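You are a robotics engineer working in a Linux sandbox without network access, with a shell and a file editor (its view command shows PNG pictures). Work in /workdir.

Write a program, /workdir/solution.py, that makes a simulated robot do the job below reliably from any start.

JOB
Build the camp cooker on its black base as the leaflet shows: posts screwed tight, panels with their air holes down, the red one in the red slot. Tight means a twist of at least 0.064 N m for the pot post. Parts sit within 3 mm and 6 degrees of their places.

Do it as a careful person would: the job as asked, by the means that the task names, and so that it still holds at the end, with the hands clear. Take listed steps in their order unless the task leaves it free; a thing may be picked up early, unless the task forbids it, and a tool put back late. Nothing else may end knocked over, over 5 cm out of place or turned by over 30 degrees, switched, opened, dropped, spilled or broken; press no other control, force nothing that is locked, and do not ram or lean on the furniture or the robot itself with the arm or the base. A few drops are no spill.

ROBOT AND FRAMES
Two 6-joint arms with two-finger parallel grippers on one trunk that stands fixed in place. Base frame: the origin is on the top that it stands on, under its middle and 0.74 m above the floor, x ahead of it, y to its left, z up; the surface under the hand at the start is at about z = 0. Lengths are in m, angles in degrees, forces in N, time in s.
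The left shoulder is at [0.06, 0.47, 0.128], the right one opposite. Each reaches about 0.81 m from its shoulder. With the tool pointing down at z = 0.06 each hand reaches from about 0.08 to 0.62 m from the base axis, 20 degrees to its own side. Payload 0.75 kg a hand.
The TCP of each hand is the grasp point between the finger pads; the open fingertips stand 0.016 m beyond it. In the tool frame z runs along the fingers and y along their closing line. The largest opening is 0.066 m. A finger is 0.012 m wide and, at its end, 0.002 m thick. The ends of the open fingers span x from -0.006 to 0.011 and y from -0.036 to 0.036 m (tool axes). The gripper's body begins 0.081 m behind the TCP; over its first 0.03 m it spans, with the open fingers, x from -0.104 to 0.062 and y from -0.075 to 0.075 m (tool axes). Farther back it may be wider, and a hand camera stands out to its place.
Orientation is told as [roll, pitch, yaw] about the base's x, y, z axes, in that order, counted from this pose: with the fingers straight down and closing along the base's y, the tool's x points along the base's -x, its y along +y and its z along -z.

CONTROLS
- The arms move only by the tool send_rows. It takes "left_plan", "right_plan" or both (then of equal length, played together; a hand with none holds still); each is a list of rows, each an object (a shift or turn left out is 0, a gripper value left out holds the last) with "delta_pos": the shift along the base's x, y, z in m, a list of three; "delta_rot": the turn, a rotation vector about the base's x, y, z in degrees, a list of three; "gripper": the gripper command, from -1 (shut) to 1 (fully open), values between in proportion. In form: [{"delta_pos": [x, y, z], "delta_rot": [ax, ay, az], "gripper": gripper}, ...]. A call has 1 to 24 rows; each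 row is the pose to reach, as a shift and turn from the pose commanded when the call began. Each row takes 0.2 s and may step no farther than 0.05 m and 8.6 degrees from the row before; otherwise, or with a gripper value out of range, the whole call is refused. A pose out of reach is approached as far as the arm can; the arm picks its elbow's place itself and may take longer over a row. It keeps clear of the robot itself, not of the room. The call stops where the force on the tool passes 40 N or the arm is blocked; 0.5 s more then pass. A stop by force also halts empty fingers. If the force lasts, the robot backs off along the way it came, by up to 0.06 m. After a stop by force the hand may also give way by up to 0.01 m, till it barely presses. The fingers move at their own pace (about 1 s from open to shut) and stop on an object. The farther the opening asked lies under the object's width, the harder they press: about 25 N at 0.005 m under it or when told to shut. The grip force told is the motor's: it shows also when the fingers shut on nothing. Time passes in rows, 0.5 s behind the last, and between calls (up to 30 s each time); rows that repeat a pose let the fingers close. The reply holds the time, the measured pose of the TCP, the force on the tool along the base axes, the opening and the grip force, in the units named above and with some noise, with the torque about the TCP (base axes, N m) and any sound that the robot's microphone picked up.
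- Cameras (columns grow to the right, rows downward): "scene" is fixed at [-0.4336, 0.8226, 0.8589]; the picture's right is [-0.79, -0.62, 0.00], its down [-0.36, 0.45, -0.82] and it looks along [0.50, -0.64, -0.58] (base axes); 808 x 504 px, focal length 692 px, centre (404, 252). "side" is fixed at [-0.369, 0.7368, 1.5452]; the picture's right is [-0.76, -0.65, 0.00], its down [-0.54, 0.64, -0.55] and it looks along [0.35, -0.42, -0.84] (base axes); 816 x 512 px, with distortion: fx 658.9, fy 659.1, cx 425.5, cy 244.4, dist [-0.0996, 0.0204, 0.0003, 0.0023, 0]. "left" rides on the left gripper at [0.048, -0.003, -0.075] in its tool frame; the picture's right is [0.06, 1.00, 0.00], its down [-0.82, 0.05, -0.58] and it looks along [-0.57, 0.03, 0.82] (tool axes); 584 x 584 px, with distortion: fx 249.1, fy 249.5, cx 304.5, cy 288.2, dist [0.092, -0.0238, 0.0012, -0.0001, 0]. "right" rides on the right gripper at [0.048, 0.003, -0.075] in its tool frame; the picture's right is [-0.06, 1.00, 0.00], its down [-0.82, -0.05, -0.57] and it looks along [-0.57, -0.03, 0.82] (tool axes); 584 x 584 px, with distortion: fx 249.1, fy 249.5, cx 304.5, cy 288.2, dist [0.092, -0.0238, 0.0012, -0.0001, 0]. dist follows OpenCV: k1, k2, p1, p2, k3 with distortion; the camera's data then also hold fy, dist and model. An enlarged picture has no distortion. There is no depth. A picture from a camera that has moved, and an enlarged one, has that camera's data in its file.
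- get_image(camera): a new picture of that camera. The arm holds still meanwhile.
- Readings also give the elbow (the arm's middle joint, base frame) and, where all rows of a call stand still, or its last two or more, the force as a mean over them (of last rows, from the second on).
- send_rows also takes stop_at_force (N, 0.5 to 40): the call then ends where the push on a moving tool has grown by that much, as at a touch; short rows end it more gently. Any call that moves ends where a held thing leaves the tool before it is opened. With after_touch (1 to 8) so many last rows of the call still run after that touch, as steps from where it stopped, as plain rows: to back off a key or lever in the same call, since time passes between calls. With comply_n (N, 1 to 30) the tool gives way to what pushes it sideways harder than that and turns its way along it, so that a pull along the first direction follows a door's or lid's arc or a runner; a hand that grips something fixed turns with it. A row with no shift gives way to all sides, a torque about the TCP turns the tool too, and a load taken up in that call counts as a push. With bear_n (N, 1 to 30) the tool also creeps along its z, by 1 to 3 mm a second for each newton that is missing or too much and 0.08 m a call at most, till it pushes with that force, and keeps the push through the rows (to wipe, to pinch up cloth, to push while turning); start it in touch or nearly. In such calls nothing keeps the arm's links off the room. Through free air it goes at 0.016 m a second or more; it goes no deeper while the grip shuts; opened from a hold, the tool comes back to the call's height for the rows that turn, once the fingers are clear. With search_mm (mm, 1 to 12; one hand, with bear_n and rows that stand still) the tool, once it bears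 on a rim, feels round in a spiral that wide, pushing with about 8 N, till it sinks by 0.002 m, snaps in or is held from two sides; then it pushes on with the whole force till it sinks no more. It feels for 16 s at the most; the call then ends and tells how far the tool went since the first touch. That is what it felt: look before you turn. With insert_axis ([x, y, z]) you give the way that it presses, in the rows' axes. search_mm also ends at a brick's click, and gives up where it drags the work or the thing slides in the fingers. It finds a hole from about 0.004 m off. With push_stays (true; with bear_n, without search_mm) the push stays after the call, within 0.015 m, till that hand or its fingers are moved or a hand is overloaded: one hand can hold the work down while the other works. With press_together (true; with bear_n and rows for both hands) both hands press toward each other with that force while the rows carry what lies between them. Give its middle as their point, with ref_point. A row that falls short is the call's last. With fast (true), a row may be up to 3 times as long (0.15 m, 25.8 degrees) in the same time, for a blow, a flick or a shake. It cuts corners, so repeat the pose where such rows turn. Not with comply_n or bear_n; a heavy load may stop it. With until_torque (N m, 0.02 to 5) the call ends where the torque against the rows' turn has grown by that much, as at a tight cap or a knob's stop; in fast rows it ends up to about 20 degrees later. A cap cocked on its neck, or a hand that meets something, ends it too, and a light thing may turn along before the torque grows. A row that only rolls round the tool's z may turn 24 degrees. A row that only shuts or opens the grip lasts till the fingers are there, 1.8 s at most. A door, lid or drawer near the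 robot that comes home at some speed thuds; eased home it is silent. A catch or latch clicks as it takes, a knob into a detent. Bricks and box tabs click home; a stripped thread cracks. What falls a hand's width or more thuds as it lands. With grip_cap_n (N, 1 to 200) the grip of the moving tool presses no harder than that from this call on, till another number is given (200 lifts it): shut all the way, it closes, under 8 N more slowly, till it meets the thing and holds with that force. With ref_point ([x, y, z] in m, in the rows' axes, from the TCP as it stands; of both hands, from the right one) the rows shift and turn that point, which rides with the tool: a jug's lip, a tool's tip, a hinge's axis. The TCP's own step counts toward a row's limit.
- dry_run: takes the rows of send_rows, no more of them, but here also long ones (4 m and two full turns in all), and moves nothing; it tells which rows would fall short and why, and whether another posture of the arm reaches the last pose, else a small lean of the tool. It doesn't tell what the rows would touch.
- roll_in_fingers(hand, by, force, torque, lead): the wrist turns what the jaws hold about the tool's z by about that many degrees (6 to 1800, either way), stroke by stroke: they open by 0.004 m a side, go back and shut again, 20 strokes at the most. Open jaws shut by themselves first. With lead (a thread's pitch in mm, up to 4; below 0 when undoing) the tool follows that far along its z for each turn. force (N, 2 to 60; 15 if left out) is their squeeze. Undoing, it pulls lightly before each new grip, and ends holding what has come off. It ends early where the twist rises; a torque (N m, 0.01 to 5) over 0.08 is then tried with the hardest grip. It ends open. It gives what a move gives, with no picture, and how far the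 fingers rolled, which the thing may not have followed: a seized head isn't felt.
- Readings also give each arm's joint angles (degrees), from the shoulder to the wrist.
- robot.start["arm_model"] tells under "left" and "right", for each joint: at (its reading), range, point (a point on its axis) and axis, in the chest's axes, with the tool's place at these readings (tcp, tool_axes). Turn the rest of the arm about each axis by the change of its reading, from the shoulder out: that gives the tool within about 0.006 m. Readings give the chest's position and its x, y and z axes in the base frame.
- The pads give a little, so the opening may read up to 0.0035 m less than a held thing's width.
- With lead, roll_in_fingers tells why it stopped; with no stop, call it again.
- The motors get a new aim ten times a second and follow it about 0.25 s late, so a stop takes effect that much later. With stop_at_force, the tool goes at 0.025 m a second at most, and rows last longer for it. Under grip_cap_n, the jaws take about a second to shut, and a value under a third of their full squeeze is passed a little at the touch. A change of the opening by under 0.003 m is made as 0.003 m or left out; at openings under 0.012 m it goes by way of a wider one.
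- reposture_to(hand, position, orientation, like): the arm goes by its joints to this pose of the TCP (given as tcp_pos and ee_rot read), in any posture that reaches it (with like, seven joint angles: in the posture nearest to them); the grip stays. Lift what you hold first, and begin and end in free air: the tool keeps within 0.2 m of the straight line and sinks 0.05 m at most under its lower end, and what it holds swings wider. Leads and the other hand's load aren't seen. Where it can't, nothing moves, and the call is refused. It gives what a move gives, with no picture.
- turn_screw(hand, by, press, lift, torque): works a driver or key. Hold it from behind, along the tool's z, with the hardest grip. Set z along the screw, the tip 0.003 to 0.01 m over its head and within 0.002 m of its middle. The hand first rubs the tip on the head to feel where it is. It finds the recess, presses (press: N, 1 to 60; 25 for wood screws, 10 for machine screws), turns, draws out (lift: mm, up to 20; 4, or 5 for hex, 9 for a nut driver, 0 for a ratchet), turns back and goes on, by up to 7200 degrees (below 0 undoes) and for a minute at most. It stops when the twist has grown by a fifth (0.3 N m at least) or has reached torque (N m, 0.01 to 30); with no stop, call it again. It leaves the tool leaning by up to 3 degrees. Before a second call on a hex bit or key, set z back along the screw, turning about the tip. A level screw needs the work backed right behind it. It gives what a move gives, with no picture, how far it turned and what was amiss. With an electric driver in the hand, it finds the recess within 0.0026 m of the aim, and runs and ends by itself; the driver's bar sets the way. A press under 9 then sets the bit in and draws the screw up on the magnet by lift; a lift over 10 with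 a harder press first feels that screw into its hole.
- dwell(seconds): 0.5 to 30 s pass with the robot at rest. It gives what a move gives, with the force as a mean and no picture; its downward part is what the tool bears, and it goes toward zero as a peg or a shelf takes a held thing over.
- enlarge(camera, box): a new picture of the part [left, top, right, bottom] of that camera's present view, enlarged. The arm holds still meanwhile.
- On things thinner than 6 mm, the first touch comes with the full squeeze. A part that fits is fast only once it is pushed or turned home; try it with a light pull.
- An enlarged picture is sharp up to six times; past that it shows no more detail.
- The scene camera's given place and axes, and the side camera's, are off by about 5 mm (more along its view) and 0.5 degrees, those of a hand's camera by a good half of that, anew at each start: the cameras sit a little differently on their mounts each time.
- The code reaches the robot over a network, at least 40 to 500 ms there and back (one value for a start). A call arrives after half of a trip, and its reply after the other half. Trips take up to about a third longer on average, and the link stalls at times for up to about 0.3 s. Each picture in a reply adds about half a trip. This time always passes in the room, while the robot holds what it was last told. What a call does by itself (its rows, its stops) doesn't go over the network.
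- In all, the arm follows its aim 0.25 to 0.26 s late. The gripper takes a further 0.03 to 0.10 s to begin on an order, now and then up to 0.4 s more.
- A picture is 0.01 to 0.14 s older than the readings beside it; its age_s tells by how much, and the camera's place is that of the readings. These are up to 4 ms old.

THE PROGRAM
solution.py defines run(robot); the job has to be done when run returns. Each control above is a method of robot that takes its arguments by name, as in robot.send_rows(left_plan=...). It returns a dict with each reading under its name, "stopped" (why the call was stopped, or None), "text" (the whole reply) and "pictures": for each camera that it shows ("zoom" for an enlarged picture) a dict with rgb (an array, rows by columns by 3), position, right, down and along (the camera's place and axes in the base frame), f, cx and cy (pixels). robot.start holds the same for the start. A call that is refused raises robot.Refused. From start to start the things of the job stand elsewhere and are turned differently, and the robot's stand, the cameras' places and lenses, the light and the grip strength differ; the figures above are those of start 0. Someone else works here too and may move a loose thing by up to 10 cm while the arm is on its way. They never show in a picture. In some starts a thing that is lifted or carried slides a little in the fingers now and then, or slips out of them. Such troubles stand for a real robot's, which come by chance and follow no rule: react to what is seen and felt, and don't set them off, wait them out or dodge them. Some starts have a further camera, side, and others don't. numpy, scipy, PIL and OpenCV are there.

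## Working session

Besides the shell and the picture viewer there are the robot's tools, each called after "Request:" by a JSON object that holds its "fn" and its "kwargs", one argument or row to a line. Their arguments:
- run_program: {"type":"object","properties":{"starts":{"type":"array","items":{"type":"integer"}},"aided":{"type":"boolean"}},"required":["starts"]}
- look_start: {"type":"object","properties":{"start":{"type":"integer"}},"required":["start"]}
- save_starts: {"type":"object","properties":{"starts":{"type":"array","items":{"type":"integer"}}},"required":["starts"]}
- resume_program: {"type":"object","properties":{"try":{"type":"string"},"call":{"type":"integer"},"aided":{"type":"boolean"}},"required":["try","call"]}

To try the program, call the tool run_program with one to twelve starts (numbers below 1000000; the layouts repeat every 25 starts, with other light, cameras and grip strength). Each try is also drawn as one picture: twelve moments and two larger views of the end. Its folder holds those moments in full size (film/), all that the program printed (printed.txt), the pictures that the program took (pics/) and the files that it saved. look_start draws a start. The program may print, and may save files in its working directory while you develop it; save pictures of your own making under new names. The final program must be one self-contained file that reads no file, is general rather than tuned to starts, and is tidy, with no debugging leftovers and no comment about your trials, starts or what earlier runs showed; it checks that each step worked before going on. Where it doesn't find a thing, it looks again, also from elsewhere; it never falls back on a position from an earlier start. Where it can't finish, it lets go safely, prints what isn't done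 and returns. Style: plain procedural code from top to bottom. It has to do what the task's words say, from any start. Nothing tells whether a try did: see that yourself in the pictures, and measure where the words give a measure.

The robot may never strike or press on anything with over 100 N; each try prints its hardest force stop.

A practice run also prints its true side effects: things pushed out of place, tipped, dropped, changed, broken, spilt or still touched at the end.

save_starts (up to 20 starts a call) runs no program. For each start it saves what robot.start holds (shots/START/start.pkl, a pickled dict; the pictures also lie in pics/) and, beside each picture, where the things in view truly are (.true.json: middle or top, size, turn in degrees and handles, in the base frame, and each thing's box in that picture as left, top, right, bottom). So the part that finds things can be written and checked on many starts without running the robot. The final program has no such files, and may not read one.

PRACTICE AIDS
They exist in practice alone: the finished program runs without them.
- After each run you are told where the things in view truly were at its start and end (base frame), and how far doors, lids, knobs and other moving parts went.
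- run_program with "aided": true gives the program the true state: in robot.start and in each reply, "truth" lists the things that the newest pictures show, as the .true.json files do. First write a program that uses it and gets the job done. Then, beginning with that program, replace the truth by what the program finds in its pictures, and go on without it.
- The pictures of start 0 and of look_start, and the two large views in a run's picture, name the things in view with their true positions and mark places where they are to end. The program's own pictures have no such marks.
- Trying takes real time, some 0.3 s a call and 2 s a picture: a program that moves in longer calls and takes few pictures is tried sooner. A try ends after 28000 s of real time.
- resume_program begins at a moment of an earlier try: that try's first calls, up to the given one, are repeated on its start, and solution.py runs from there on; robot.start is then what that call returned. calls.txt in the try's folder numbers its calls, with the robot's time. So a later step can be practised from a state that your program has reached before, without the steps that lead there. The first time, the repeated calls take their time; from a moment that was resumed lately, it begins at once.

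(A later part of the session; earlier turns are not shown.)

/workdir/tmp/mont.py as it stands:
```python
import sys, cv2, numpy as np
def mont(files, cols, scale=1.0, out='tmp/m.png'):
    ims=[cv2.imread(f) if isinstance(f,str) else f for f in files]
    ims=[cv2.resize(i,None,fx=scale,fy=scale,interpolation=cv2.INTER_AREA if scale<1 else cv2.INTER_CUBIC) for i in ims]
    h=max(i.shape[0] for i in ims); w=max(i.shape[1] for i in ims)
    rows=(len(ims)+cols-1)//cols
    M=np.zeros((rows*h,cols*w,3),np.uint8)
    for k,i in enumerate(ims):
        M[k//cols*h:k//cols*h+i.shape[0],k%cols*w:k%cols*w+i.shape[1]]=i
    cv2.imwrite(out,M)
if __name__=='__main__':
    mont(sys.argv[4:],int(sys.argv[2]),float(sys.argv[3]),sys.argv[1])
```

```bash
cd /workdir; ls -R runs/003_start0; cat runs/003_start0/calls.txt; head -c 5000 runs/003_start0/printed.txt
```

```text
runs/003_start0:
calls.txt
film
film.png
pics
printed.txt
solution.py

runs/003_start0/film:
00_0s.png
01_0s.png
02_0s.png
03_0s.png
04_0s.png
05_0s.png
06_4s.png
07_4s.png
08_4s.png
09_4s.png
10_4s.png
11_4s.png

runs/003_start0/pics:
000_left.json
000_left.png
000_right.json
000_right.png
000_scene.json
000_scene.png
000_side.json
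000_side.png
002_right.json
002_right.png
003_zoom.json
003_zoom.png
004_zoom.json
004_zoom.png
005_zoom.json
005_zoom.png
006_zoom.json
006_zoom.png
007_zoom.json
007_zoom.png
008_zoom.json
008_zoom.png
009_zoom.json
009_zoom.png
010_zoom.json
010_zoom.png
011_zoom.json
011_zoom.png
1 2.0 s send_rows
2 2.1 s get_image
3 2.3 s enlarge
4 2.4 s enlarge
5 2.6 s enlarge
6 2.7 s enlarge
7 2.9 s enlarge
8 3.0 s enlarge
9 3.2 s enlarge
10 3.4 s enlarge
11 3.8 s enlarge
clock: 2.0
left_tcp_pos: [0.2905, 0.2403, 0.272]
left_ee_rot: [0.7, 0.8, -0.3]
left_contact_force: [1.7, -1.6, 0.9]
left_moment: [-0.02, -0.01, 0.03]
left_gripper_width: 0.066
left_finger_force: 0.0
left_joint angles: [44.8, -5.2, 0.0, 87.6, 0.1, 98.7, 44.5]
left_elbow: [0.0831, 0.4471, 0.4319]
right_tcp_pos: [0.3582, -0.04, 0.2988]
right_ee_rot: [-1.5, -28.9, 1.0]
right_contact_force: [-0.7, -2.2, -1.6]
right_moment: [-0.02, 0.08, 0.01]
right_gripper_width: 0.066
right_finger_force: 0.0
right_joint angles: [65.0, 29.9, 0.0, 37.6, -26.8, 99.4, 56.9]
right_elbow: [0.1451, -0.288, 0.3591]
left joints allow a turn about the tool's z of: [220.0, -130.0]
right joints allow a turn about the tool's z of: [110.0, -230.0]
chest position: [0.0001, -0.0, 0.1279]
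chest axes: [[1.0, 0.0, 0.0], [0.0, 1.0, 0.0], [0.0, 0.0, 1.0]]
['stopped', 'text', 'clock', 'left_tcp_pos', 'left_ee_rot', 'left_contact_force', 'left_moment', 'left_gripper_width', 'left_finger_force', 'left_joint angles', 'left_elbow', 'right_tcp_pos', 'right_ee_rot', 'right_contact_force', 'right_moment', 'right_gripper_width', 'right_finger_force', 'right_joint angles', 'right_elbow', "left joints allow a turn about the tool's z of", "right joints allow a turn about the tool's z of", 'chest position', 'chest axes', 'truth', 'pictures'] []
taken
['stopped', 'text', 'taken', 'truth', 'pictures'] ['right']
3.03 times; it has an f, cx and cy of its own
{'position': array([ 0.2818, -0.0358,  0.3407]), 'right': array([0.0465, 0.9989, 0.0121]), 'down': array([ 0.4317, -0.0309,  0.9015]), 'along': array([ 0.9008, -0.0368, -0.4327]), 'f': 754.2, 'cx': 73.5, 'cy': -167.3, 'age_s': 0.047, 'rgb': (584, 584, 3)}
{'position': array([-0.4336,  0.8226,  0.8589]), 'right': array([-0.787, -0.617,  0.   ]), 'down': array([-0.3563,  0.4544, -0.8164]), 'along': array([ 0.5037, -0.6425, -0.5774]), 'f': 1836.6, 'cx': 746.2, 'cy': 482.8, 'age_s': 0.087, 'rgb': (504, 808, 3)}
[{'name': 'priming pan', 'centre': [0.163, -0.089, 0.013], 'size': [0.067, 0.067, 0.016], 'yaw': 28.0, 'tilt': 10, 'foot_top_z': [-0.002, 0.029]}, {'name': 'red can stove', 'centre': [0.43, -0.22, 0.032], 'size': [0.058, 0.058, 0.045], 'yaw': -90.0, 'tilt': 0, 'foot_top_z': [0.009, 0.054]}, {'name': 'copper filler cover', 'centre': [0.34, -0.22, 0.018], 'size': [0.037, 0.037, 0.017], 'yaw': -90.0, 'tilt': 0, 'foot_top_z': [0.009, 0.026]}, {'name': 'pot ring', 'centre': [0.222, -0.367, 0.02], 'size': [0.112, 0.112, 0.022], 'yaw': 100.0, 'tilt': 0, 'foot_top_z': [0.009, 0.031]}, {'name': 'blue brew pot', 'centre': [0.41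, -0.359, 0.044], 'size': [0.111, 0.082, 0.07], 'yaw': -90.0, 'tilt': 0, 'foot_top_z': [0.009, 0.079]}, {'name': 'blue brew lid', 'centre': [0.194, 0.307, 0.024], 'size': [0.086, 0.086, 0.03], 'yaw': -151.0, 'tilt': 0, 'foot_top_z': [0.009, 0.039]}, {'name': 'low windscreen panel', 'centre': [0.4, 0.1, 0.032], 'size': [0.076, 0.002, 0.045], 'yaw': 0.0, 'tilt': 0, 'foot_top_z': [0.009, 0.054]}, {'name': 'tall windscreen panel', 'centre': [0.4, 0.148, 0.052], 'size': [0.076, 0.002, 0.085], 'yaw': 0.0, 'tilt': 3, 'foot_top_z': [0.009, 0.094]}, {'name': 'tall windscreen panel', 'centre': [0.4, 0.193, 0.052], 'size': [0.076, 0.002, 0.085], 'yaw': 0.0, 'tilt': 3, 'foot_top_z': [0.009, 0.094]}, {'name': 'tall windscreen panel', 'centre': [0.4, 0.238, 0.052], 'size': [0.076, 0.002, 0.085], 'yaw': 0.0, 'tilt': 3, 'foot_top_z': [0.009, 0.094]}, {'name': 'tall windscreen panel', 'centre': [0.4, 0.283, 0.052], 'size': [0.076, 0.002, 0.085], 'yaw': 0.0, 'tilt': 3, 'foot_top_z': [0.009, 0.094]}, {'name': 'tall windscreen panel', 'centre': [0.4, 0.328, 0.052], 'size': [0.076, 0.002, 0.085], 'yaw': 0.0, 'tilt': 3, 'foot_top_z': [0.009, 0.094]}, {'name': 'pot post', 'centre': [0.265, 0.095, 0.051], 'size': [0.015, 0.015, 0.083], 'yaw': -90.0, 'tilt': 0, 'foot_top_z': [0.009, 0.092]}, {'name': 'pot post', 'centre': [0.265, 0.15, 0.051], 'size': [0.015, 0.015, 0.083], 'yaw': -90.0, 'tilt': 0, 'foot_top_z': [0.009, 0.092]}, {'name': 'pot post', 'centre': [0.265, 0.205, 0.051], 'size': [0.015, 0.015, 0.083], 'yaw': -90.0, 'tilt': 0, 'foot_top_z': [0.009, 0.092]}, {'name': 'cooker base', 'centre': [0.335, -0.055, 0.02], 'size': [0.208, 0.18, 0.022], 'yaw': -90.0, 'tilt': 0, 'foot_top_z': [0.009, 0.031]}]
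```

```bash
cd /workdir; P=runs/003_start0/pics; python3 tmp/mont.py tmp/m.png 3 1 $P/002_right.png $P/00{3,4,5,6}_zoom.png;  python3 tmp/mont.py tmp/m2.png 2 1 $P/0{07,09,10,11}_zoom.png
```

```text
(no output)
```

View /workdir/tmp/m.png

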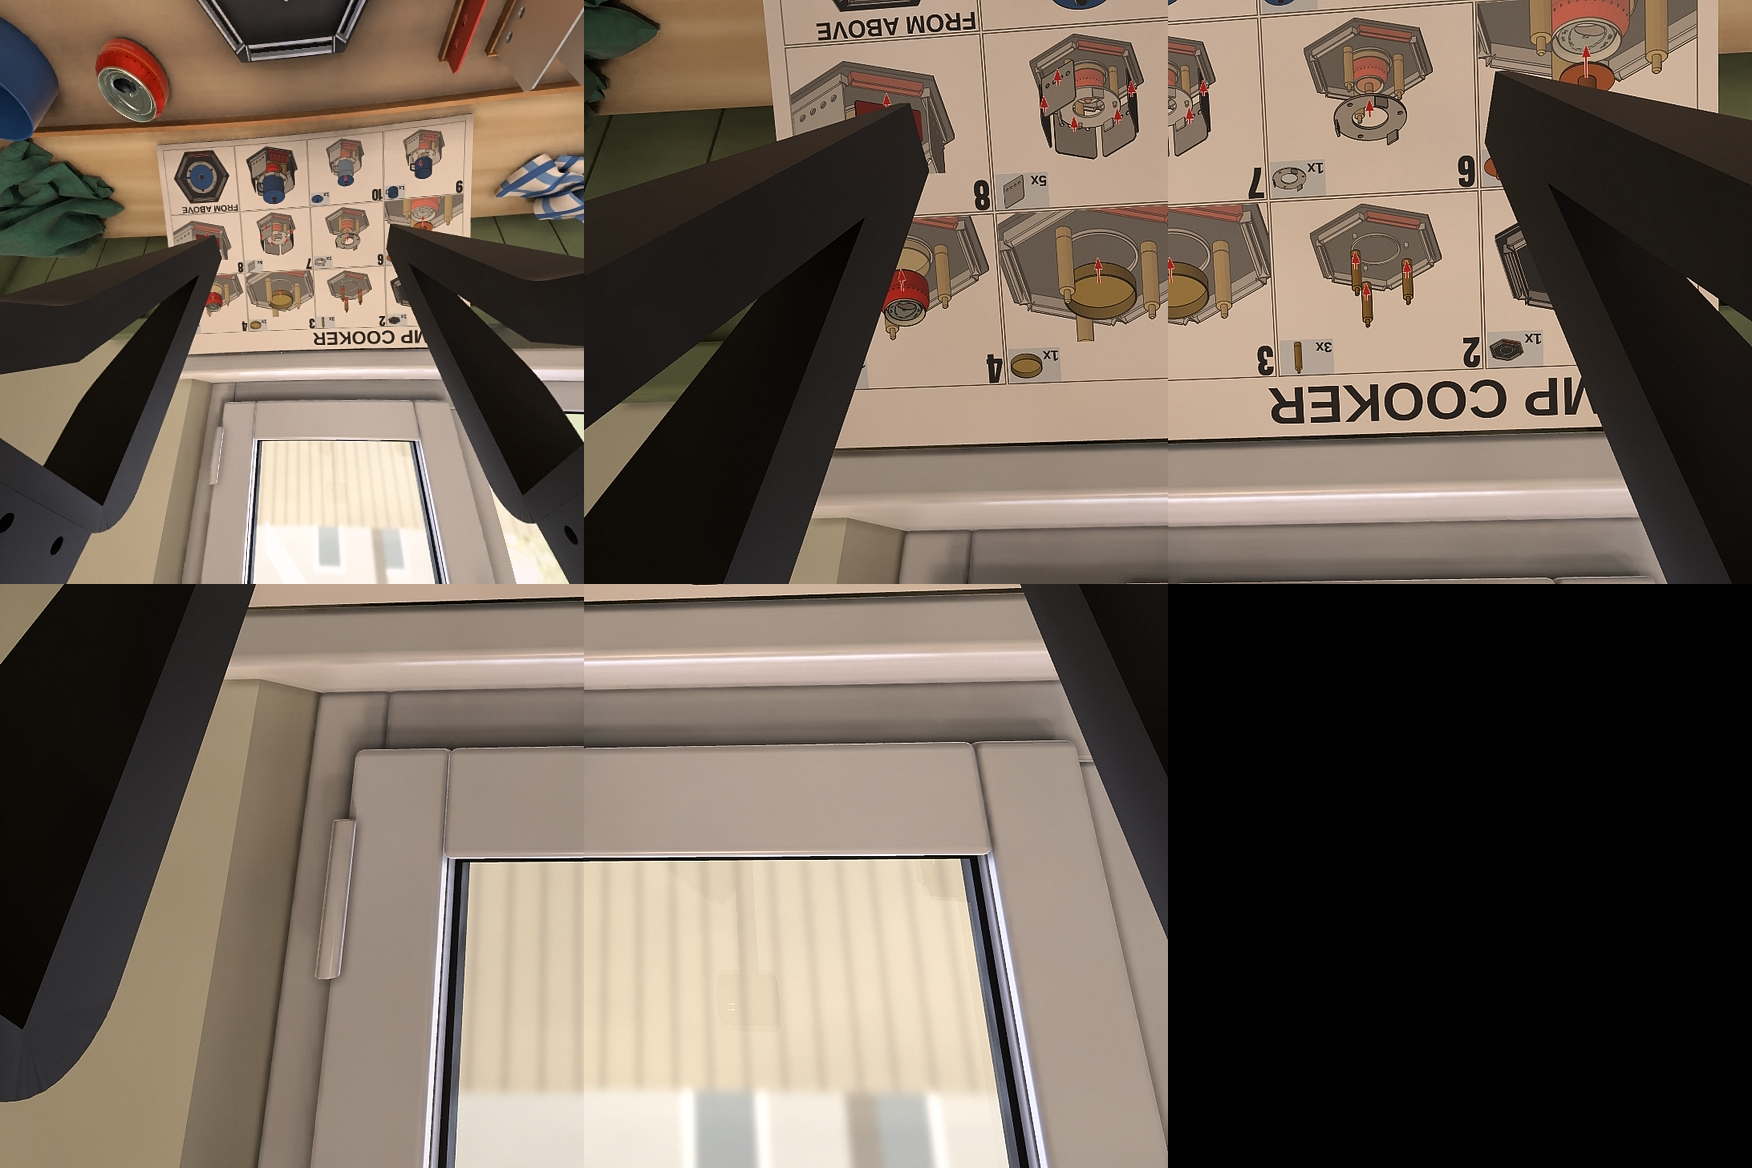

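View /workdir/tmp/m2.png

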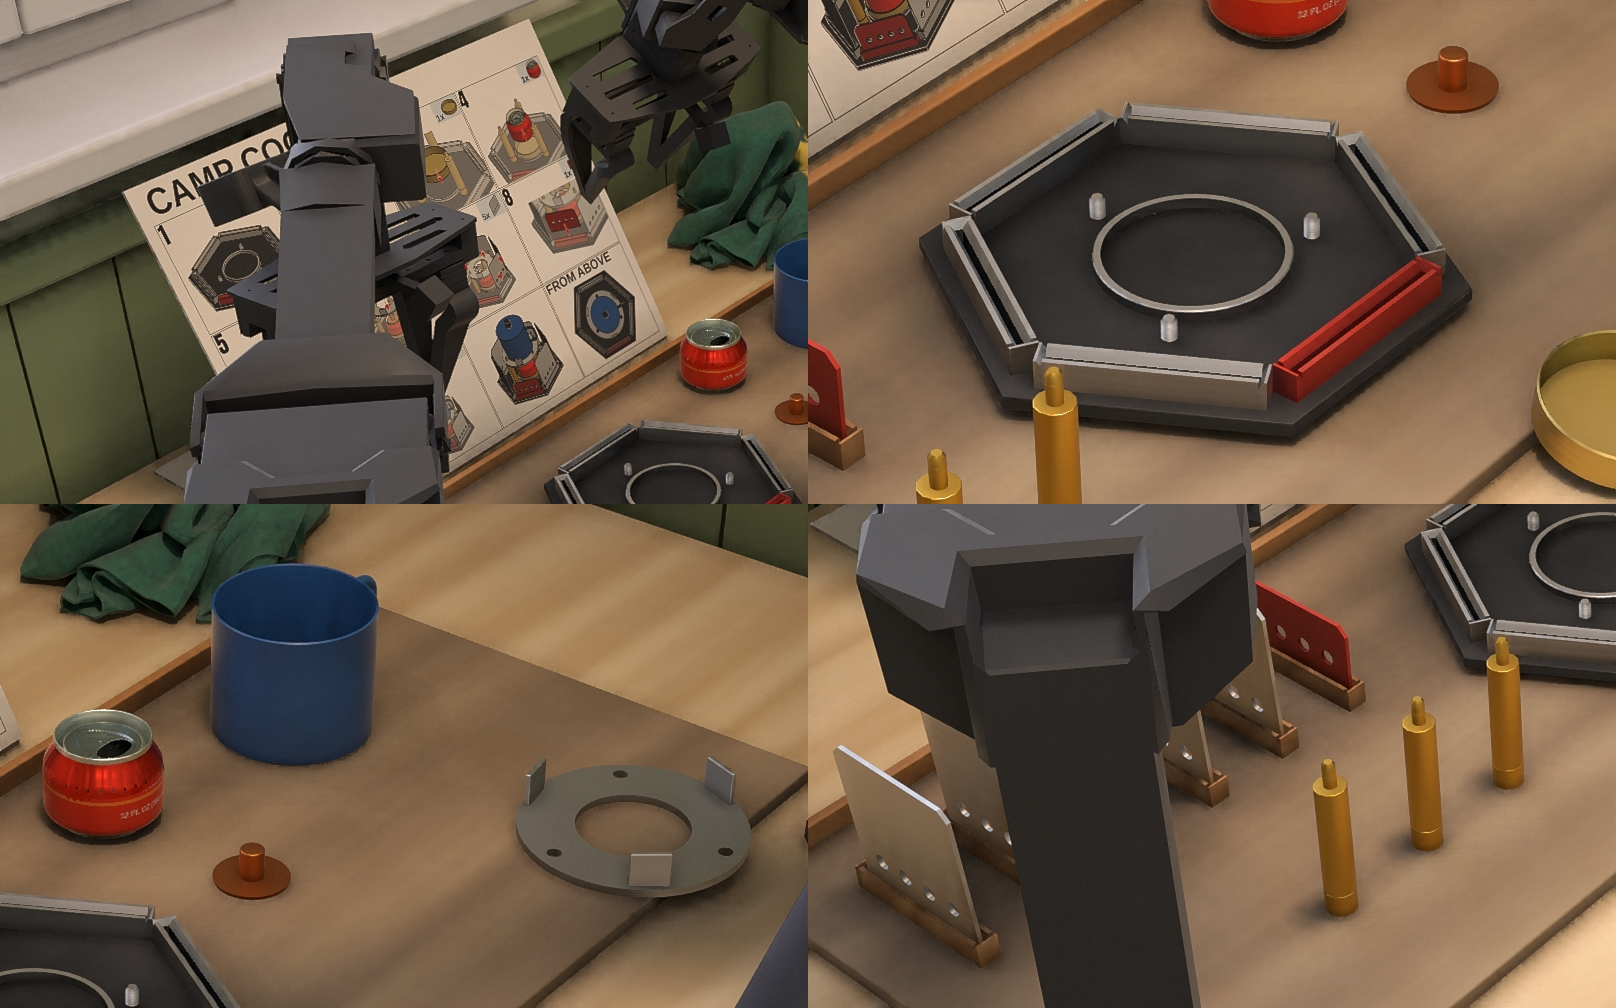

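```bash
cd /workdir; cat > solution.py <<'E'
import numpy as np, pickle
from scipy.spatial.transform import Rotation as Rot
from PIL import Image
def run(robot):
    def rows(d, r=(0,0,0), n=8):
        return [{"delta_pos":list(np.array(d)*(i+1)/n),"delta_rot":list(np.array(r)*(i+1)/n)} for i in range(n)]
    r=robot.send_rows(left_plan=rows([-0.1,0.2,0.05]),right_plan=rows([0.0,0.17,0.08],(0,-50,0)))
    r=robot.get_image(camera='right')
    for y in (30,130):
      for x in (130,240,350):
        r=robot.enlarge(camera='right',box=[x,y,x+140,y+140])
    for box in ([165,75,300,175],[255,75,390,175],[180,150,315,250],[265,140,400,240]):
        r=robot.enlarge(camera='scene',box=box)
E
```

```text
(no output)
```

Request:
{"fn": "run_program", "kwargs": {
  "starts": [0]
}}

```text
start 0: the program ran to its end; ended at 4 s after 12 calls; force stops 0; side effects: none; picture: runs/004_start0/film.png
truly, at the start (base frame, m): priming pan middle [0.163, -0.089, 0.013], turned 28.0 degrees; red can stove middle [0.43, -0.22, 0.032], turned -90.0 degrees; copper filler cover middle [0.34, -0.22, 0.018], turned -90.0 degrees; pot ring middle [0.222, -0.367, 0.02], turned 100.0 degrees; blue brew pot middle [0.41, -0.359, 0.044], turned -90.0 degrees; blue brew lid middle [0.194, 0.307, 0.024], turned -151.0 degrees; low windscreen panel middle [0.4, 0.1, 0.032], turned 0.0 degrees; tall windscreen panel middle [0.4, 0.148, 0.052], turned 0.0 degrees; tall windscreen panel middle [0.4, 0.193, 0.052], turned 0.0 degrees; tall windscreen panel middle [0.4, 0.238, 0.052], turned 0.0 degrees; tall windscreen panel middle [0.4, 0.283, 0.052], turned 0.0 degrees; tall windscreen panel middle [0.4, 0.328, 0.052], turned 0.0 degrees; pot post middle [0.265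, 0.095, 0.051], turned -90.0 degrees; pot post middle [0.265, 0.15, 0.051], turned -90.0 degrees; pot post middle [0.265, 0.205, 0.051], turned -90.0 degrees; cooker base middle [0.335, -0.055, 0.02], turned -90.0 degrees
truly, at the end (base frame, m): priming pan middle [0.163, -0.089, 0.013], turned 28.0 degrees; red can stove middle [0.43, -0.22, 0.032], turned -90.0 degrees; copper filler cover middle [0.34, -0.22, 0.018], turned -90.0 degrees; pot ring middle [0.222, -0.367, 0.02], turned 100.0 degrees; blue brew pot middle [0.41, -0.359, 0.044], turned -90.0 degrees; blue brew lid middle [0.194, 0.307, 0.024], turned -151.0 degrees; low windscreen panel middle [0.4, 0.1, 0.032], turned 0.0 degrees; tall windscreen panel middle [0.4, 0.148, 0.052], turned 0.0 degrees; tall windscreen panel middle [0.4, 0.193, 0.052], turned 0.0 degrees; tall windscreen panel middle [0.4, 0.238, 0.052], turned 0.0 degrees; tall windscreen panel middle [0.4, 0.283, 0.052], turned 0.0 degrees; tall windscreen panel middle [0.4, 0.328, 0.052], turned 0.0 degrees; pot post middle [0.265, 0.095, 0.051], turned -90.0 degrees; pot post middle [0.265, 0.15, 0.051], turned -90.0 degrees; pot post middle [0.265, 0.205, 0.051], turned -90.0 degrees; cooker base middle [0.335, -0.055, 0.02], turned -90.0 degrees
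```

```bash
cd /workdir; cat > tmp/a.py <<'E'
import sys; sys.path.insert(0,'tmp')
from mont import *
P='runs/004_start0/pics/'
ims=[cv2.imread(P+f'{i:03d}_zoom.png')[::-1,::-1].copy() for i in (8,7,6,5,4,3)]
mont(ims,3,1,'tmp/m.png')
mont([P+f'{i:03d}_zoom.png' for i in (9,10,11,12)],2,1,'tmp/m2.png')
E
python3 tmp/a.py
```

```text
(no output)
```

View /workdir/tmp/m.png

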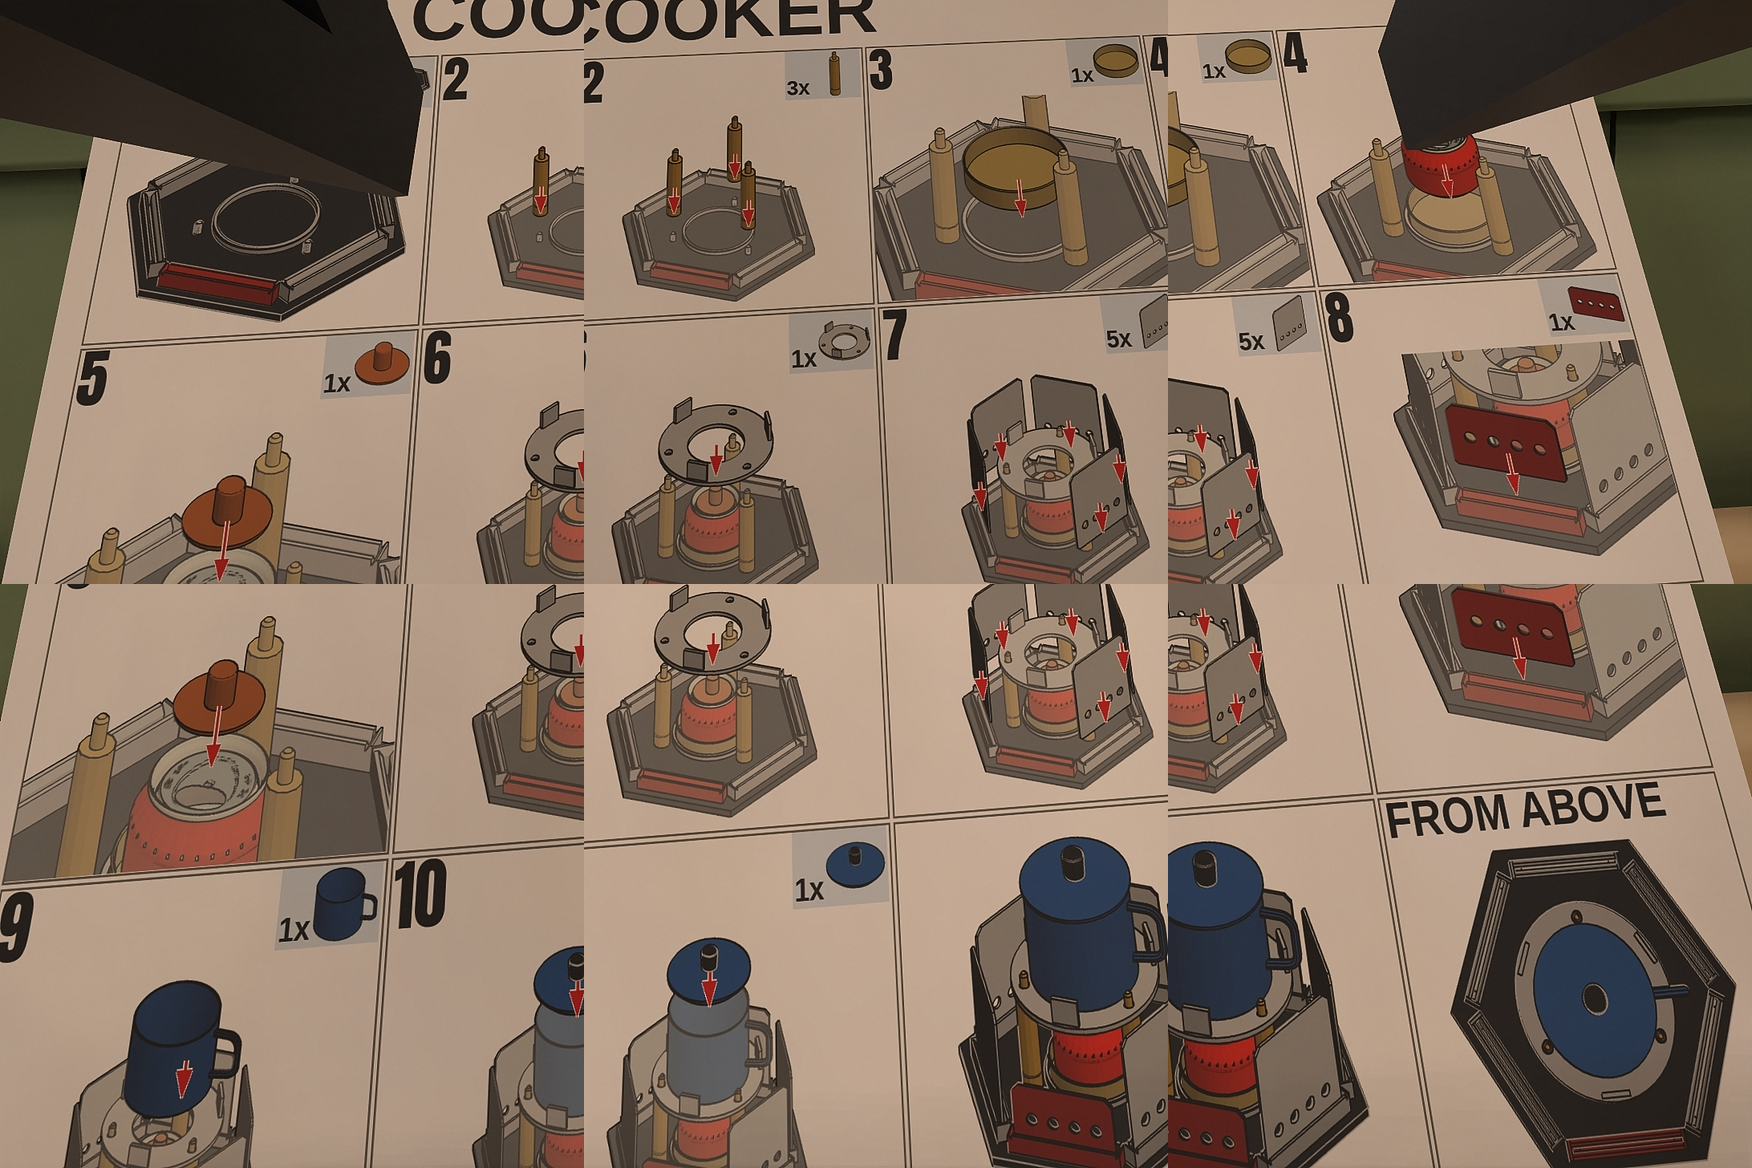

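View /workdir/tmp/m2.png

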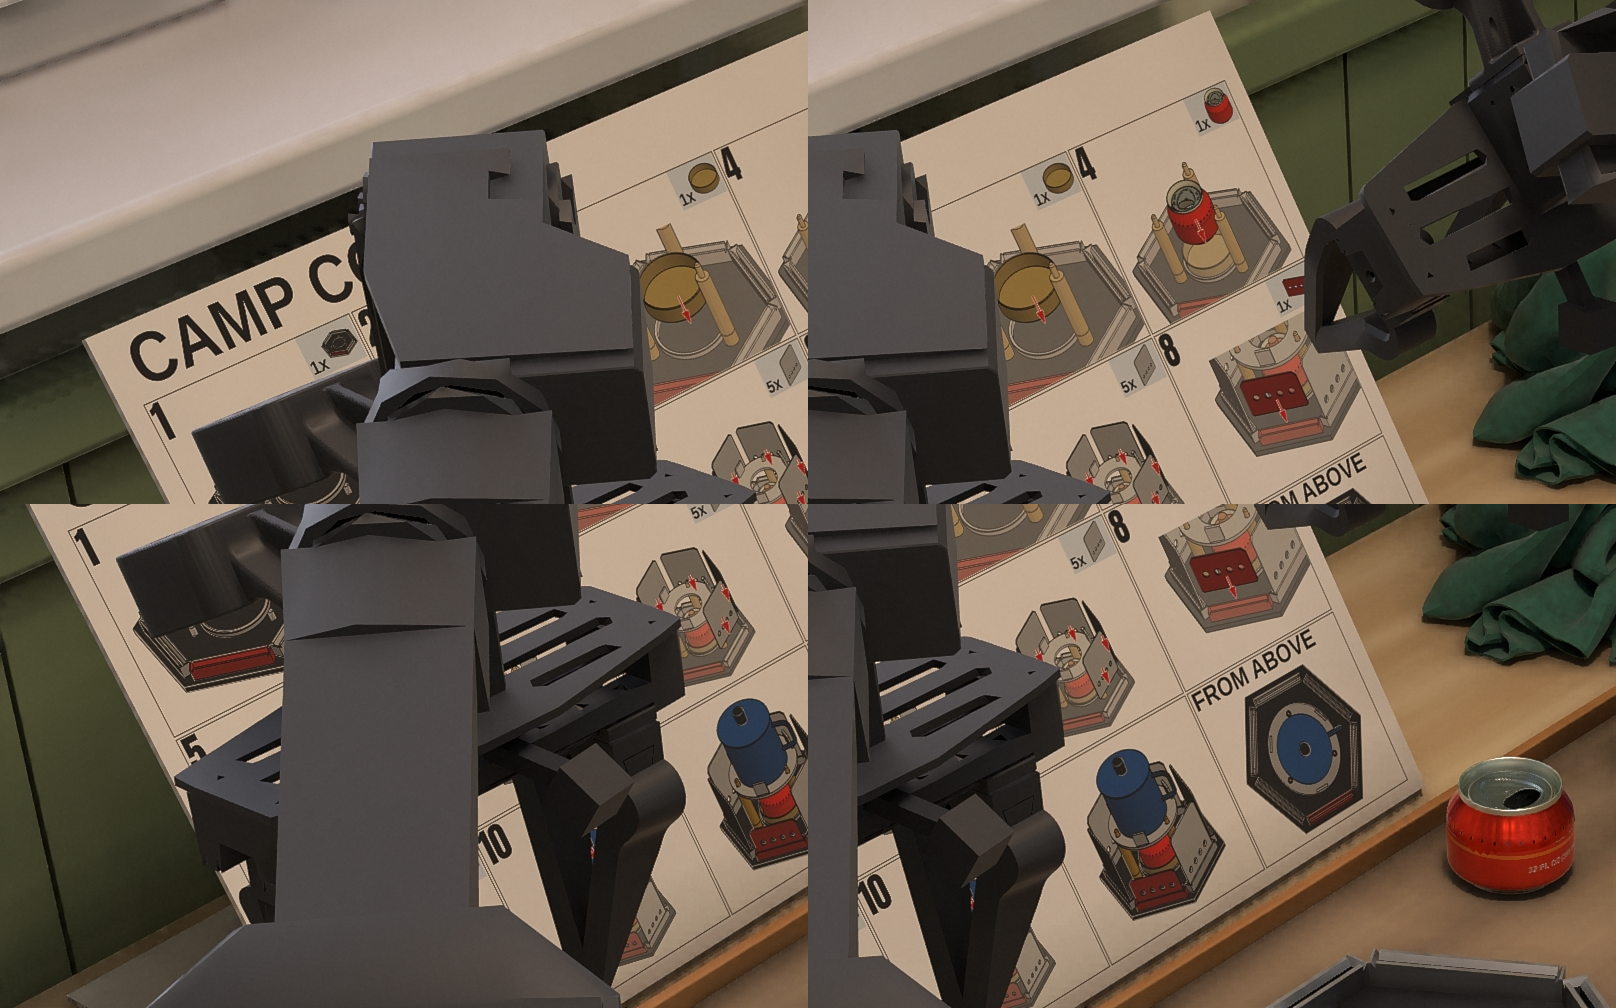

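```bash
mkdir -p /workdir/dev; cd /workdir; cat > dev/xlib.py <<'E'
import numpy as np, pickle, cv2, time
from scipy.spatial.transform import Rotation as Rot
R0=np.diag([-1.,1.,-1.])
LOG=[]
def rpy(a): return Rot.from_euler('xyz',a,degrees=True).as_matrix()@R0
def pose(r,h): return np.array(r[h+'_tcp_pos']), rpy(r[h+'_ee_rot'])
class X:
    def __init__(s,robot):
        s.r=robot; s.last=robot.start
        s.cmd={h:pose(robot.start,h) for h in('left','right')}
        s.n=0
    def call(s,name,tag='',**k):
        r=getattr(s.r,name)(**k); s.n+=1
        if 'left_tcp_pos' in r: s.last=r
        LOG.append(dict(n=s.n,name=name,tag=tag,args=k,cmd=dict(s.cmd),last={a:b for a,b in s.last.items() if a not in('pictures','text')},text=r['text'],truth=r.get('truth'),pics={a:{c:d for c,d in b.items() if c!='rgb'} for a,b in r['pictures'].items()}))
        return r
    def goto(s,h,p,R,g=None,step=0.03,astep=7,hold=0,tag='',**k):
        p=np.array(p,float)
        p0,Q=s.cmd[h]
        d=p-p0; rv=Rot.from_matrix(R@Q.T).as_rotvec(degrees=True)
        n=max(1,int(np.ceil(max(np.linalg.norm(d)/step,np.linalg.norm(rv)/astep))))
        done=0
        while done<n:
            m=min(24-hold,n-done)
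            rows=[dict(delta_pos=list(d*(i+1)/n),delta_rot=list(rv*(i+1)/n)) for i in range(m)]
            rows+=[dict(rows[-1])]*hold
            if g is not None:
                for x in rows: x['gripper']=g
            done+=m
            s.cmd[h]=(p0+d*done/n,Rot.from_rotvec(rv*done/n,degrees=True).as_matrix()@Q)
            r=s.call('send_rows',tag,**{h+'_plan':rows},**k)
            if r['stopped']: print('STOPPED',r['stopped']); break
        return r
    def grip(s,h,g,**k): return s.call('send_rows',**{h+'_plan':[dict(gripper=g)]},**k)
    def save(s): pickle.dump(dict(log=LOG,start={a:b for a,b in s.r.start.items() if a!='pictures'}),open('log.pkl','wb'))
    def look(s,h,tag=''): return s.call('get_image',tag,camera=h)['pictures'][h]
    def zoom(s,h,c,half,tag=''):
        c=np.clip(c,half,584-half)
        return s.call('enlarge',tag,camera=h,box=[float(c[0]-half),float(c[1]-half),float(c[0]+half),float(c[1]+half)])['pictures']['zoom']
def proj(pic,P):
    d=np.array(P)-pic['position']
    x=d@pic['right']/(d@pic['along']); y=d@pic['down']/(d@pic['along'])
    k=pic.get('dist',np.zeros(5)); r2=x*x+y*y; s=1+k[0]*r2+k[1]*r2*r2
    return np.array([pic['f']*x*s+pic['cx'],pic['f']*y*s+pic['cy']])
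E
cat > dev/e1.py <<'E'
def run(robot):
    x=X(robot)
    x.goto('left',[0.3,0.25,0.22],rpy([0,0,0]))
    B=np.array([0.335,-0.055,0.02])
    for p,a in (([0.37,-0.055,0.16],[0,0,0]),([0.33,-0.055,0.12],[0,0,0]),([0.33,-0.08,0.12],[0,15,60]),([0.30,-0.08,0.12],[0,10,-40])):
        x.goto('right',p,rpy(a)); pic=x.look('right')
        x.zoom('right',proj(pic,B),150)
        x.zoom('right',proj(pic,B+[-0.07,0.04,0]),60)
        x.zoom('right',proj(pic,B+[0.07,0.04,0]),60)
        x.zoom('right',proj(pic,B+[0.048,0.0,0]),50)
    for p,a,t in (([0.41,-0.22,0.10],[0,0,0],[0.43,-0.22,0.04]),([0.33,-0.22,0.06],[0,0,0],[0.34,-0.22,0.02]),([0.25,-0.367,0.08],[0,0,0],[0.222,-0.367,0.015]),([0.41,-0.345,0.15],[0,0,0],[0.41,-0.35,0.06]),([0.19,-0.1,0.08],[0,0,40],[0.163,-0.089,0.013])):
        x.goto('right',[p[0],p[1],0.16],rpy(a));x.goto('right',p,rpy(a)); pic=x.look('right')
        x.zoom('right',proj(pic,t),110)
        x.goto('right',[p[0],p[1],0.16],rpy(a))
    x.goto('right',[0.3,-0.25,0.2],rpy([0,0,0]))
    for p,a,t in (([0.4,0.15,0.14],[0,0,0],[0.4,0.15,0.05]),([0.265,0.15,0.13],[0,0,0],[0.265,0.15,0.05]),([0.4,0.36,0.14],[0,0,-90],[0.4,0.328,0.05]),([0.2,0.307,0.08],[0,0,0],[0.194,0.307,0.02])):
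        x.goto('left',[p[0],p[1],0.16],rpy(a));x.goto('left',p,rpy(a)); pic=x.look('left')
        x.zoom('left',proj(pic,t),110)
        x.goto('left',[p[0],p[1],0.16],rpy(a))
    x.save()
E
cat dev/xlib.py dev/e1.py > solution.py
```

```text
(no output)
```

Request:
{"fn": "run_program", "kwargs": {
  "starts": [0],
  "aided": true
}}

```text
start 0: the program ran to its end; ended at 57 s after 71 calls; force stops 0; side effects: none; picture: runs/005_start0/film.png
truly, at the start (base frame, m): priming pan middle [0.163, -0.089, 0.013], turned 28.0 degrees; red can stove middle [0.43, -0.22, 0.032], turned -90.0 degrees; copper filler cover middle [0.34, -0.22, 0.018], turned -90.0 degrees; pot ring middle [0.222, -0.367, 0.02], turned 100.0 degrees; blue brew pot middle [0.41, -0.359, 0.044], turned -90.0 degrees; blue brew lid middle [0.194, 0.307, 0.024], turned -151.0 degrees; low windscreen panel middle [0.4, 0.1, 0.032], turned 0.0 degrees; tall windscreen panel middle [0.4, 0.148, 0.052], turned 0.0 degrees; tall windscreen panel middle [0.4, 0.193, 0.052], turned 0.0 degrees; tall windscreen panel middle [0.4, 0.238, 0.052], turned 0.0 degrees; tall windscreen panel middle [0.4, 0.283, 0.052], turned 0.0 degrees; tall windscreen panel middle [0.4, 0.328, 0.052], turned 0.0 degrees; pot post middle [0.265, 0.095, 0.051], turned -90.0 degrees; pot post middle [0.265, 0.15, 0.051], turned -90.0 degrees; pot post middle [0.265, 0.205, 0.051], turned -90.0 degrees; cooker base middle [0.335, -0.055, 0.02], turned -90.0 degrees
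truly, at the end (base frame, m): priming pan middle [0.163, -0.089, 0.013], turned 28.0 degrees; red can stove middle [0.401, -0.227, 0.032], turned -90.0 degrees; copper filler cover middle [0.34, -0.22, 0.018], turned -90.0 degrees; pot ring middle [0.222, -0.367, 0.02], turned 100.0 degrees; blue brew pot middle [0.41, -0.359, 0.044], turned -90.0 degrees; blue brew lid middle [0.194, 0.307, 0.024], turned -151.0 degrees; low windscreen panel middle [0.4, 0.1, 0.032], turned 0.0 degrees; tall windscreen panel middle [0.4, 0.148, 0.052], turned 0.0 degrees; tall windscreen panel middle [0.4, 0.193, 0.052], turned 0.0 degrees; tall windscreen panel middle [0.4, 0.238, 0.052], turned 0.0 degrees; tall windscreen panel middle [0.4, 0.283, 0.052], turned 0.0 degrees; tall windscreen panel middle [0.4, 0.328, 0.052], turned 0.0 degrees; pot post middle [0.265, 0.095, 0.051], turned -90.0 degrees; pot post middle [0.265, 0.15, 0.051], turned -90.0 degrees; pot post middle [0.265, 0.205, 0.051], turned -90.0 degrees; cooker base middle [0.335, -0.055, 0.02], turned -90.0 degrees
```

```bash
cd /workdir; ls runs/005_start0 runs/005_start0/pics | grep -v json | tr '\n' ' '; P=runs/005_start0/pics; python3 tmp/mont.py tmp/m.png 3 1 $P/010_zoom.png $P/011_zoom.png $P/012_zoom.png $P/013_zoom.png $P/016_zoom.png $P/019_zoom.png; python3 - <<'E'
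import pickle
L=pickle.load(open('runs/005_start0/log.pkl','rb'))['log']
for l in L:
    s=[t['centre'] for t in l['truth'] or [] if 'stove' in t['name']]
    if l['name']=='send_rows':
        h='left' if 'left_plan' in l['args'] else 'right'
        print(l['n'],h,l['cmd'][h][0].round(4),l['last'][h+'_tcp_pos'],l['last'][h+'_ee_rot'],l['last'][h+'_contact_force'],s)
E
```

```text
runs/005_start0: calls.txt film film.png log.pkl pics printed.txt solution.py  runs/005_start0/pics: 000_left.png 000_right.png 000_scene.png 000_side.png 003_right.png 004_zoom.png 005_zoom.png 006_zoom.png 007_zoom.png 010_right.png 011_zoom.png 012_zoom.png 013_zoom.png 014_zoom.png 016_right.png 017_zoom.png 018_zoom.png 019_zoom.png 020_zoom.png 023_right.png 024_zoom.png 025_zoom.png 026_zoom.png 027_zoom.png 030_right.png 031_zoom.png 036_right.png 037_zoom.png 042_right.png 043_zoom.png 048_right.png 049_zoom.png 054_right.png 055_zoom.png 061_left.png 062_zoom.png 066_left.png 067_zoom.png 072_left.png 073_zoom.png 078_left.png 079_zoom.png 1 left [0.3  0.25 0.22] [0.3011, 0.2483, 0.2228] [-0.1, 0.2, 0.3] [1.7, -1.2, 0.6] [[0.43, -0.22, 0.032]]
2 right [ 0.37  -0.055  0.16 ] [0.3677, -0.0581, 0.1572] [-0.3, 0.0, 0.0] [-2.6, -2.9, -0.9] [[0.43, -0.22, 0.032]]
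8 right [ 0.33  -0.055  0.12 ] [0.3311, -0.0549, 0.1101] [-1.0, 0.5, 0.2] [3.7, 4.2, 0.2] [[0.43, -0.22, 0.032]]
14 right [ 0.33 -0.08  0.12] [0.3266, -0.0821, 0.1192] [1.1, 15.3, 59.6] [-3.5, -3.8, -0.7] [[0.43, -0.22, 0.032]]
20 right [ 0.3  -0.08  0.12] [0.3021, -0.0813, 0.1126] [-1.1, 8.8, -40.1] [3.0, 3.2, 0.1] [[0.43, -0.22, 0.032]]
26 right [ 0.41 -0.22  0.16] [0.4081, -0.2205, 0.1502] [-0.5, 1.1, -0.5] [0.2, 0.8, -0.7] [[0.43, -0.22, 0.032]]
27 right [ 0.41 -0.22  0.1 ] [0.4099, -0.2194, 0.1052] [0.5, -0.3, -0.3] [0.1, 0.2, 0.4] [[0.401, -0.227, 0.032]]
30 right [ 0.41 -0.22  0.16] [0.408, -0.2206, 0.148] [-0.7, 1.3, -0.3] [0.7, -0.7, -0.8] [[0.401, -0.227, 0.032]]
31 right [ 0.33 -0.22  0.16] [0.332, -0.2184, 0.1573] [-0.2, 0.4, -0.1] [1.7, 1.3, 1.1] [[0.401, -0.227, 0.032]]
32 right [ 0.33 -0.22  0.06] [0.3286, -0.2217, 0.065] [0.5, -0.4, -0.2] [1.3, 0.2, 0.7] [[0.401, -0.227, 0.032]]
35 right [ 0.33 -0.22  0.16] [0.3271, -0.223, 0.151] [-0.7, 0.9, -0.1] [0.2, 0.4, -2.0] [[0.401, -0.227, 0.032]]
36 right [ 0.25  -0.367  0.16 ] [0.2498, -0.3641, 0.1637] [0.4, -0.4, 0.0] [1.3, 1.5, 0.7] [[0.401, -0.227, 0.032]]
37 right [ 0.25  -0.367  0.08 ] [0.2484, -0.3665, 0.0879] [0.6, -0.8, 0.1] [-0.1, 0.7, 0.5] [[0.401, -0.227, 0.032]]
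40 right [ 0.25  -0.367  0.16 ] [0.2472, -0.3682, 0.1589] [0.0, 0.5, 0.1] [0.2, 0.4, -1.2] [[0.401, -0.227, 0.032]]
41 right [ 0.41  -0.345  0.16 ] [0.405, -0.3446, 0.1603] [0.3, 0.2, 0.1] [-2.0, -0.7, -1.3] [[0.401, -0.227, 0.032]]
42 right [ 0.41  -0.345  0.15 ] [0.4095, -0.343, 0.1559] [0.6, -0.5, 0.1] [-1.0, 0.1, 1.3] [[0.401, -0.227, 0.032]]
45 right [ 0.41  -0.345  0.16 ] [0.4068, -0.3447, 0.1587] [0.2, 0.4, 0.1] [-2.7, -0.6, -1.0] [[0.401, -0.227, 0.032]]
46 right [ 0.19 -0.1   0.16] [0.1885, -0.1036, 0.1606] [0.0, 0.4, 39.9] [-0.3, -2.5, -1.8] [[0.401, -0.227, 0.032]]
47 right [ 0.19 -0.1   0.08] [0.1897, -0.1007, 0.0856] [0.6, -0.7, 39.8] [0.5, 0.2, 1.8] [[0.401, -0.227, 0.032]]
50 right [ 0.19 -0.1   0.16] [0.1883, -0.1035, 0.1508] [-0.3, 0.9, 39.9] [0.5, 0.3, -0.7] [[0.401, -0.227, 0.032]]
51 right [ 0.3  -0.25  0.2 ] [0.2995, -0.2478, 0.1977] [0.0, -0.3, 0.7] [1.6, 2.0, 0.6] [[0.401, -0.227, 0.032]]
52 left [0.4  0.15 0.16] [0.3961, 0.1564, 0.162] [-0.2, 0.3, 0.1] [-2.3, 2.8, -1.0] [[0.401, -0.227, 0.032]]
53 left [0.4  0.15 0.14] [0.3999, 0.1529, 0.1478] [-0.7, -0.2, 0.1] [-0.2, -0.2, 0.2] [[0.401, -0.227, 0.032]]
56 left [0.4  0.15 0.16] [0.3983, 0.1543, 0.1604] [-0.1, 0.4, 0.1] [-1.5, 2.9, -0.9] [[0.401, -0.227, 0.032]]
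57 left [0.265 0.15  0.16 ] [0.2668, 0.1492, 0.1606] [0.2, 0.1, -0.2] [2.1, -2.6, 0.4] [[0.401, -0.227, 0.032]]
58 left [0.265 0.15  0.13 ] [0.2657, 0.151, 0.1389] [-0.7, -0.6, -0.1] [0.4, -0.3, 1.3] [[0.401, -0.227, 0.032]]
61 left [0.265 0.15  0.16 ] [0.2638, 0.154, 0.1544] [0.9, 0.4, -0.1] [0.5, 0.0, -1.3] [[0.401, -0.227, 0.032]]
62 left [0.4  0.36 0.16] [0.3946, 0.3607, 0.1628] [-2.3, -0.5, -90.1] [-2.2, 0.9, -1.1] [[0.401, -0.227, 0.032]]
63 left [0.4  0.36 0.14] [0.3993, 0.3596, 0.1491] [-1.5, -0.7, -90.2] [0.3, -0.3, 0.4] [[0.401, -0.227, 0.032]]
66 left [0.4  0.36 0.16] [0.3957, 0.3609, 0.1566] [-3.2, -0.2, -90.2] [-0.4, 0.1, -1.3] [[0.401, -0.227, 0.032]]
67 left [0.2   0.307 0.16 ] [0.2004, 0.3077, 0.1665] [-0.5, -0.3, -0.4] [1.8, -0.9, 0.8] [[0.401, -0.227, 0.032]]
68 left [0.2   0.307 0.08 ] [0.199, 0.3089, 0.0905] [-1.0, -0.7, -0.3] [0.8, 0.1, 0.5] [[0.401, -0.227, 0.032]]
71 left [0.2   0.307 0.16 ] [0.1981, 0.3103, 0.1607] [0.1, 0.2, -0.2] [-0.5, 1.2, -1.0] [[0.401, -0.227, 0.032]][ WARN:0@0.006] global loadsave.cpp:275 findDecoder imread_('runs/005_start0/pics/010_zoom.png'): can't open/read file: check file path/integrity
[ WARN:0@0.025] global loadsave.cpp:275 findDecoder imread_('runs/005_start0/pics/016_zoom.png'): can't open/read file: check file path/integrity
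Traceback (most recent call last):
  File "/workdir/tmp/mont.py", line 12, in <module>
    mont(sys.argv[4:],int(sys.argv[2]),float(sys.argv[3]),sys.argv[1])
    ~~~~^^^^^^^^^^^^^^^^^^^^^^^^^^^^^^^^^^^^^^^^^^^^^^^^^^^^^^^^^^^^^^
  File "/workdir/tmp/mont.py", line 4, in mont
    ims=[cv2.resize(i,None,fx=scale,fy=scale,interpolation=cv2.INTER_AREA if scale<1 else cv2.INTER_CUBIC) for i in ims]
         ~~~~~~~~~~^^^^^^^^^^^^^^^^^^^^^^^^^^^^^^^^^^^^^^^^^^^^^^^^^^^^^^^^^^^^^^^^^^^^^^^^^^^^^^^^^^^^^^^
cv2.error: OpenCV(4.12.0) /io/opencv/modules/imgproc/src/resize.cpp:4208: error: (-215:Assertion failed) !ssize.empty() in function 'resize'
```

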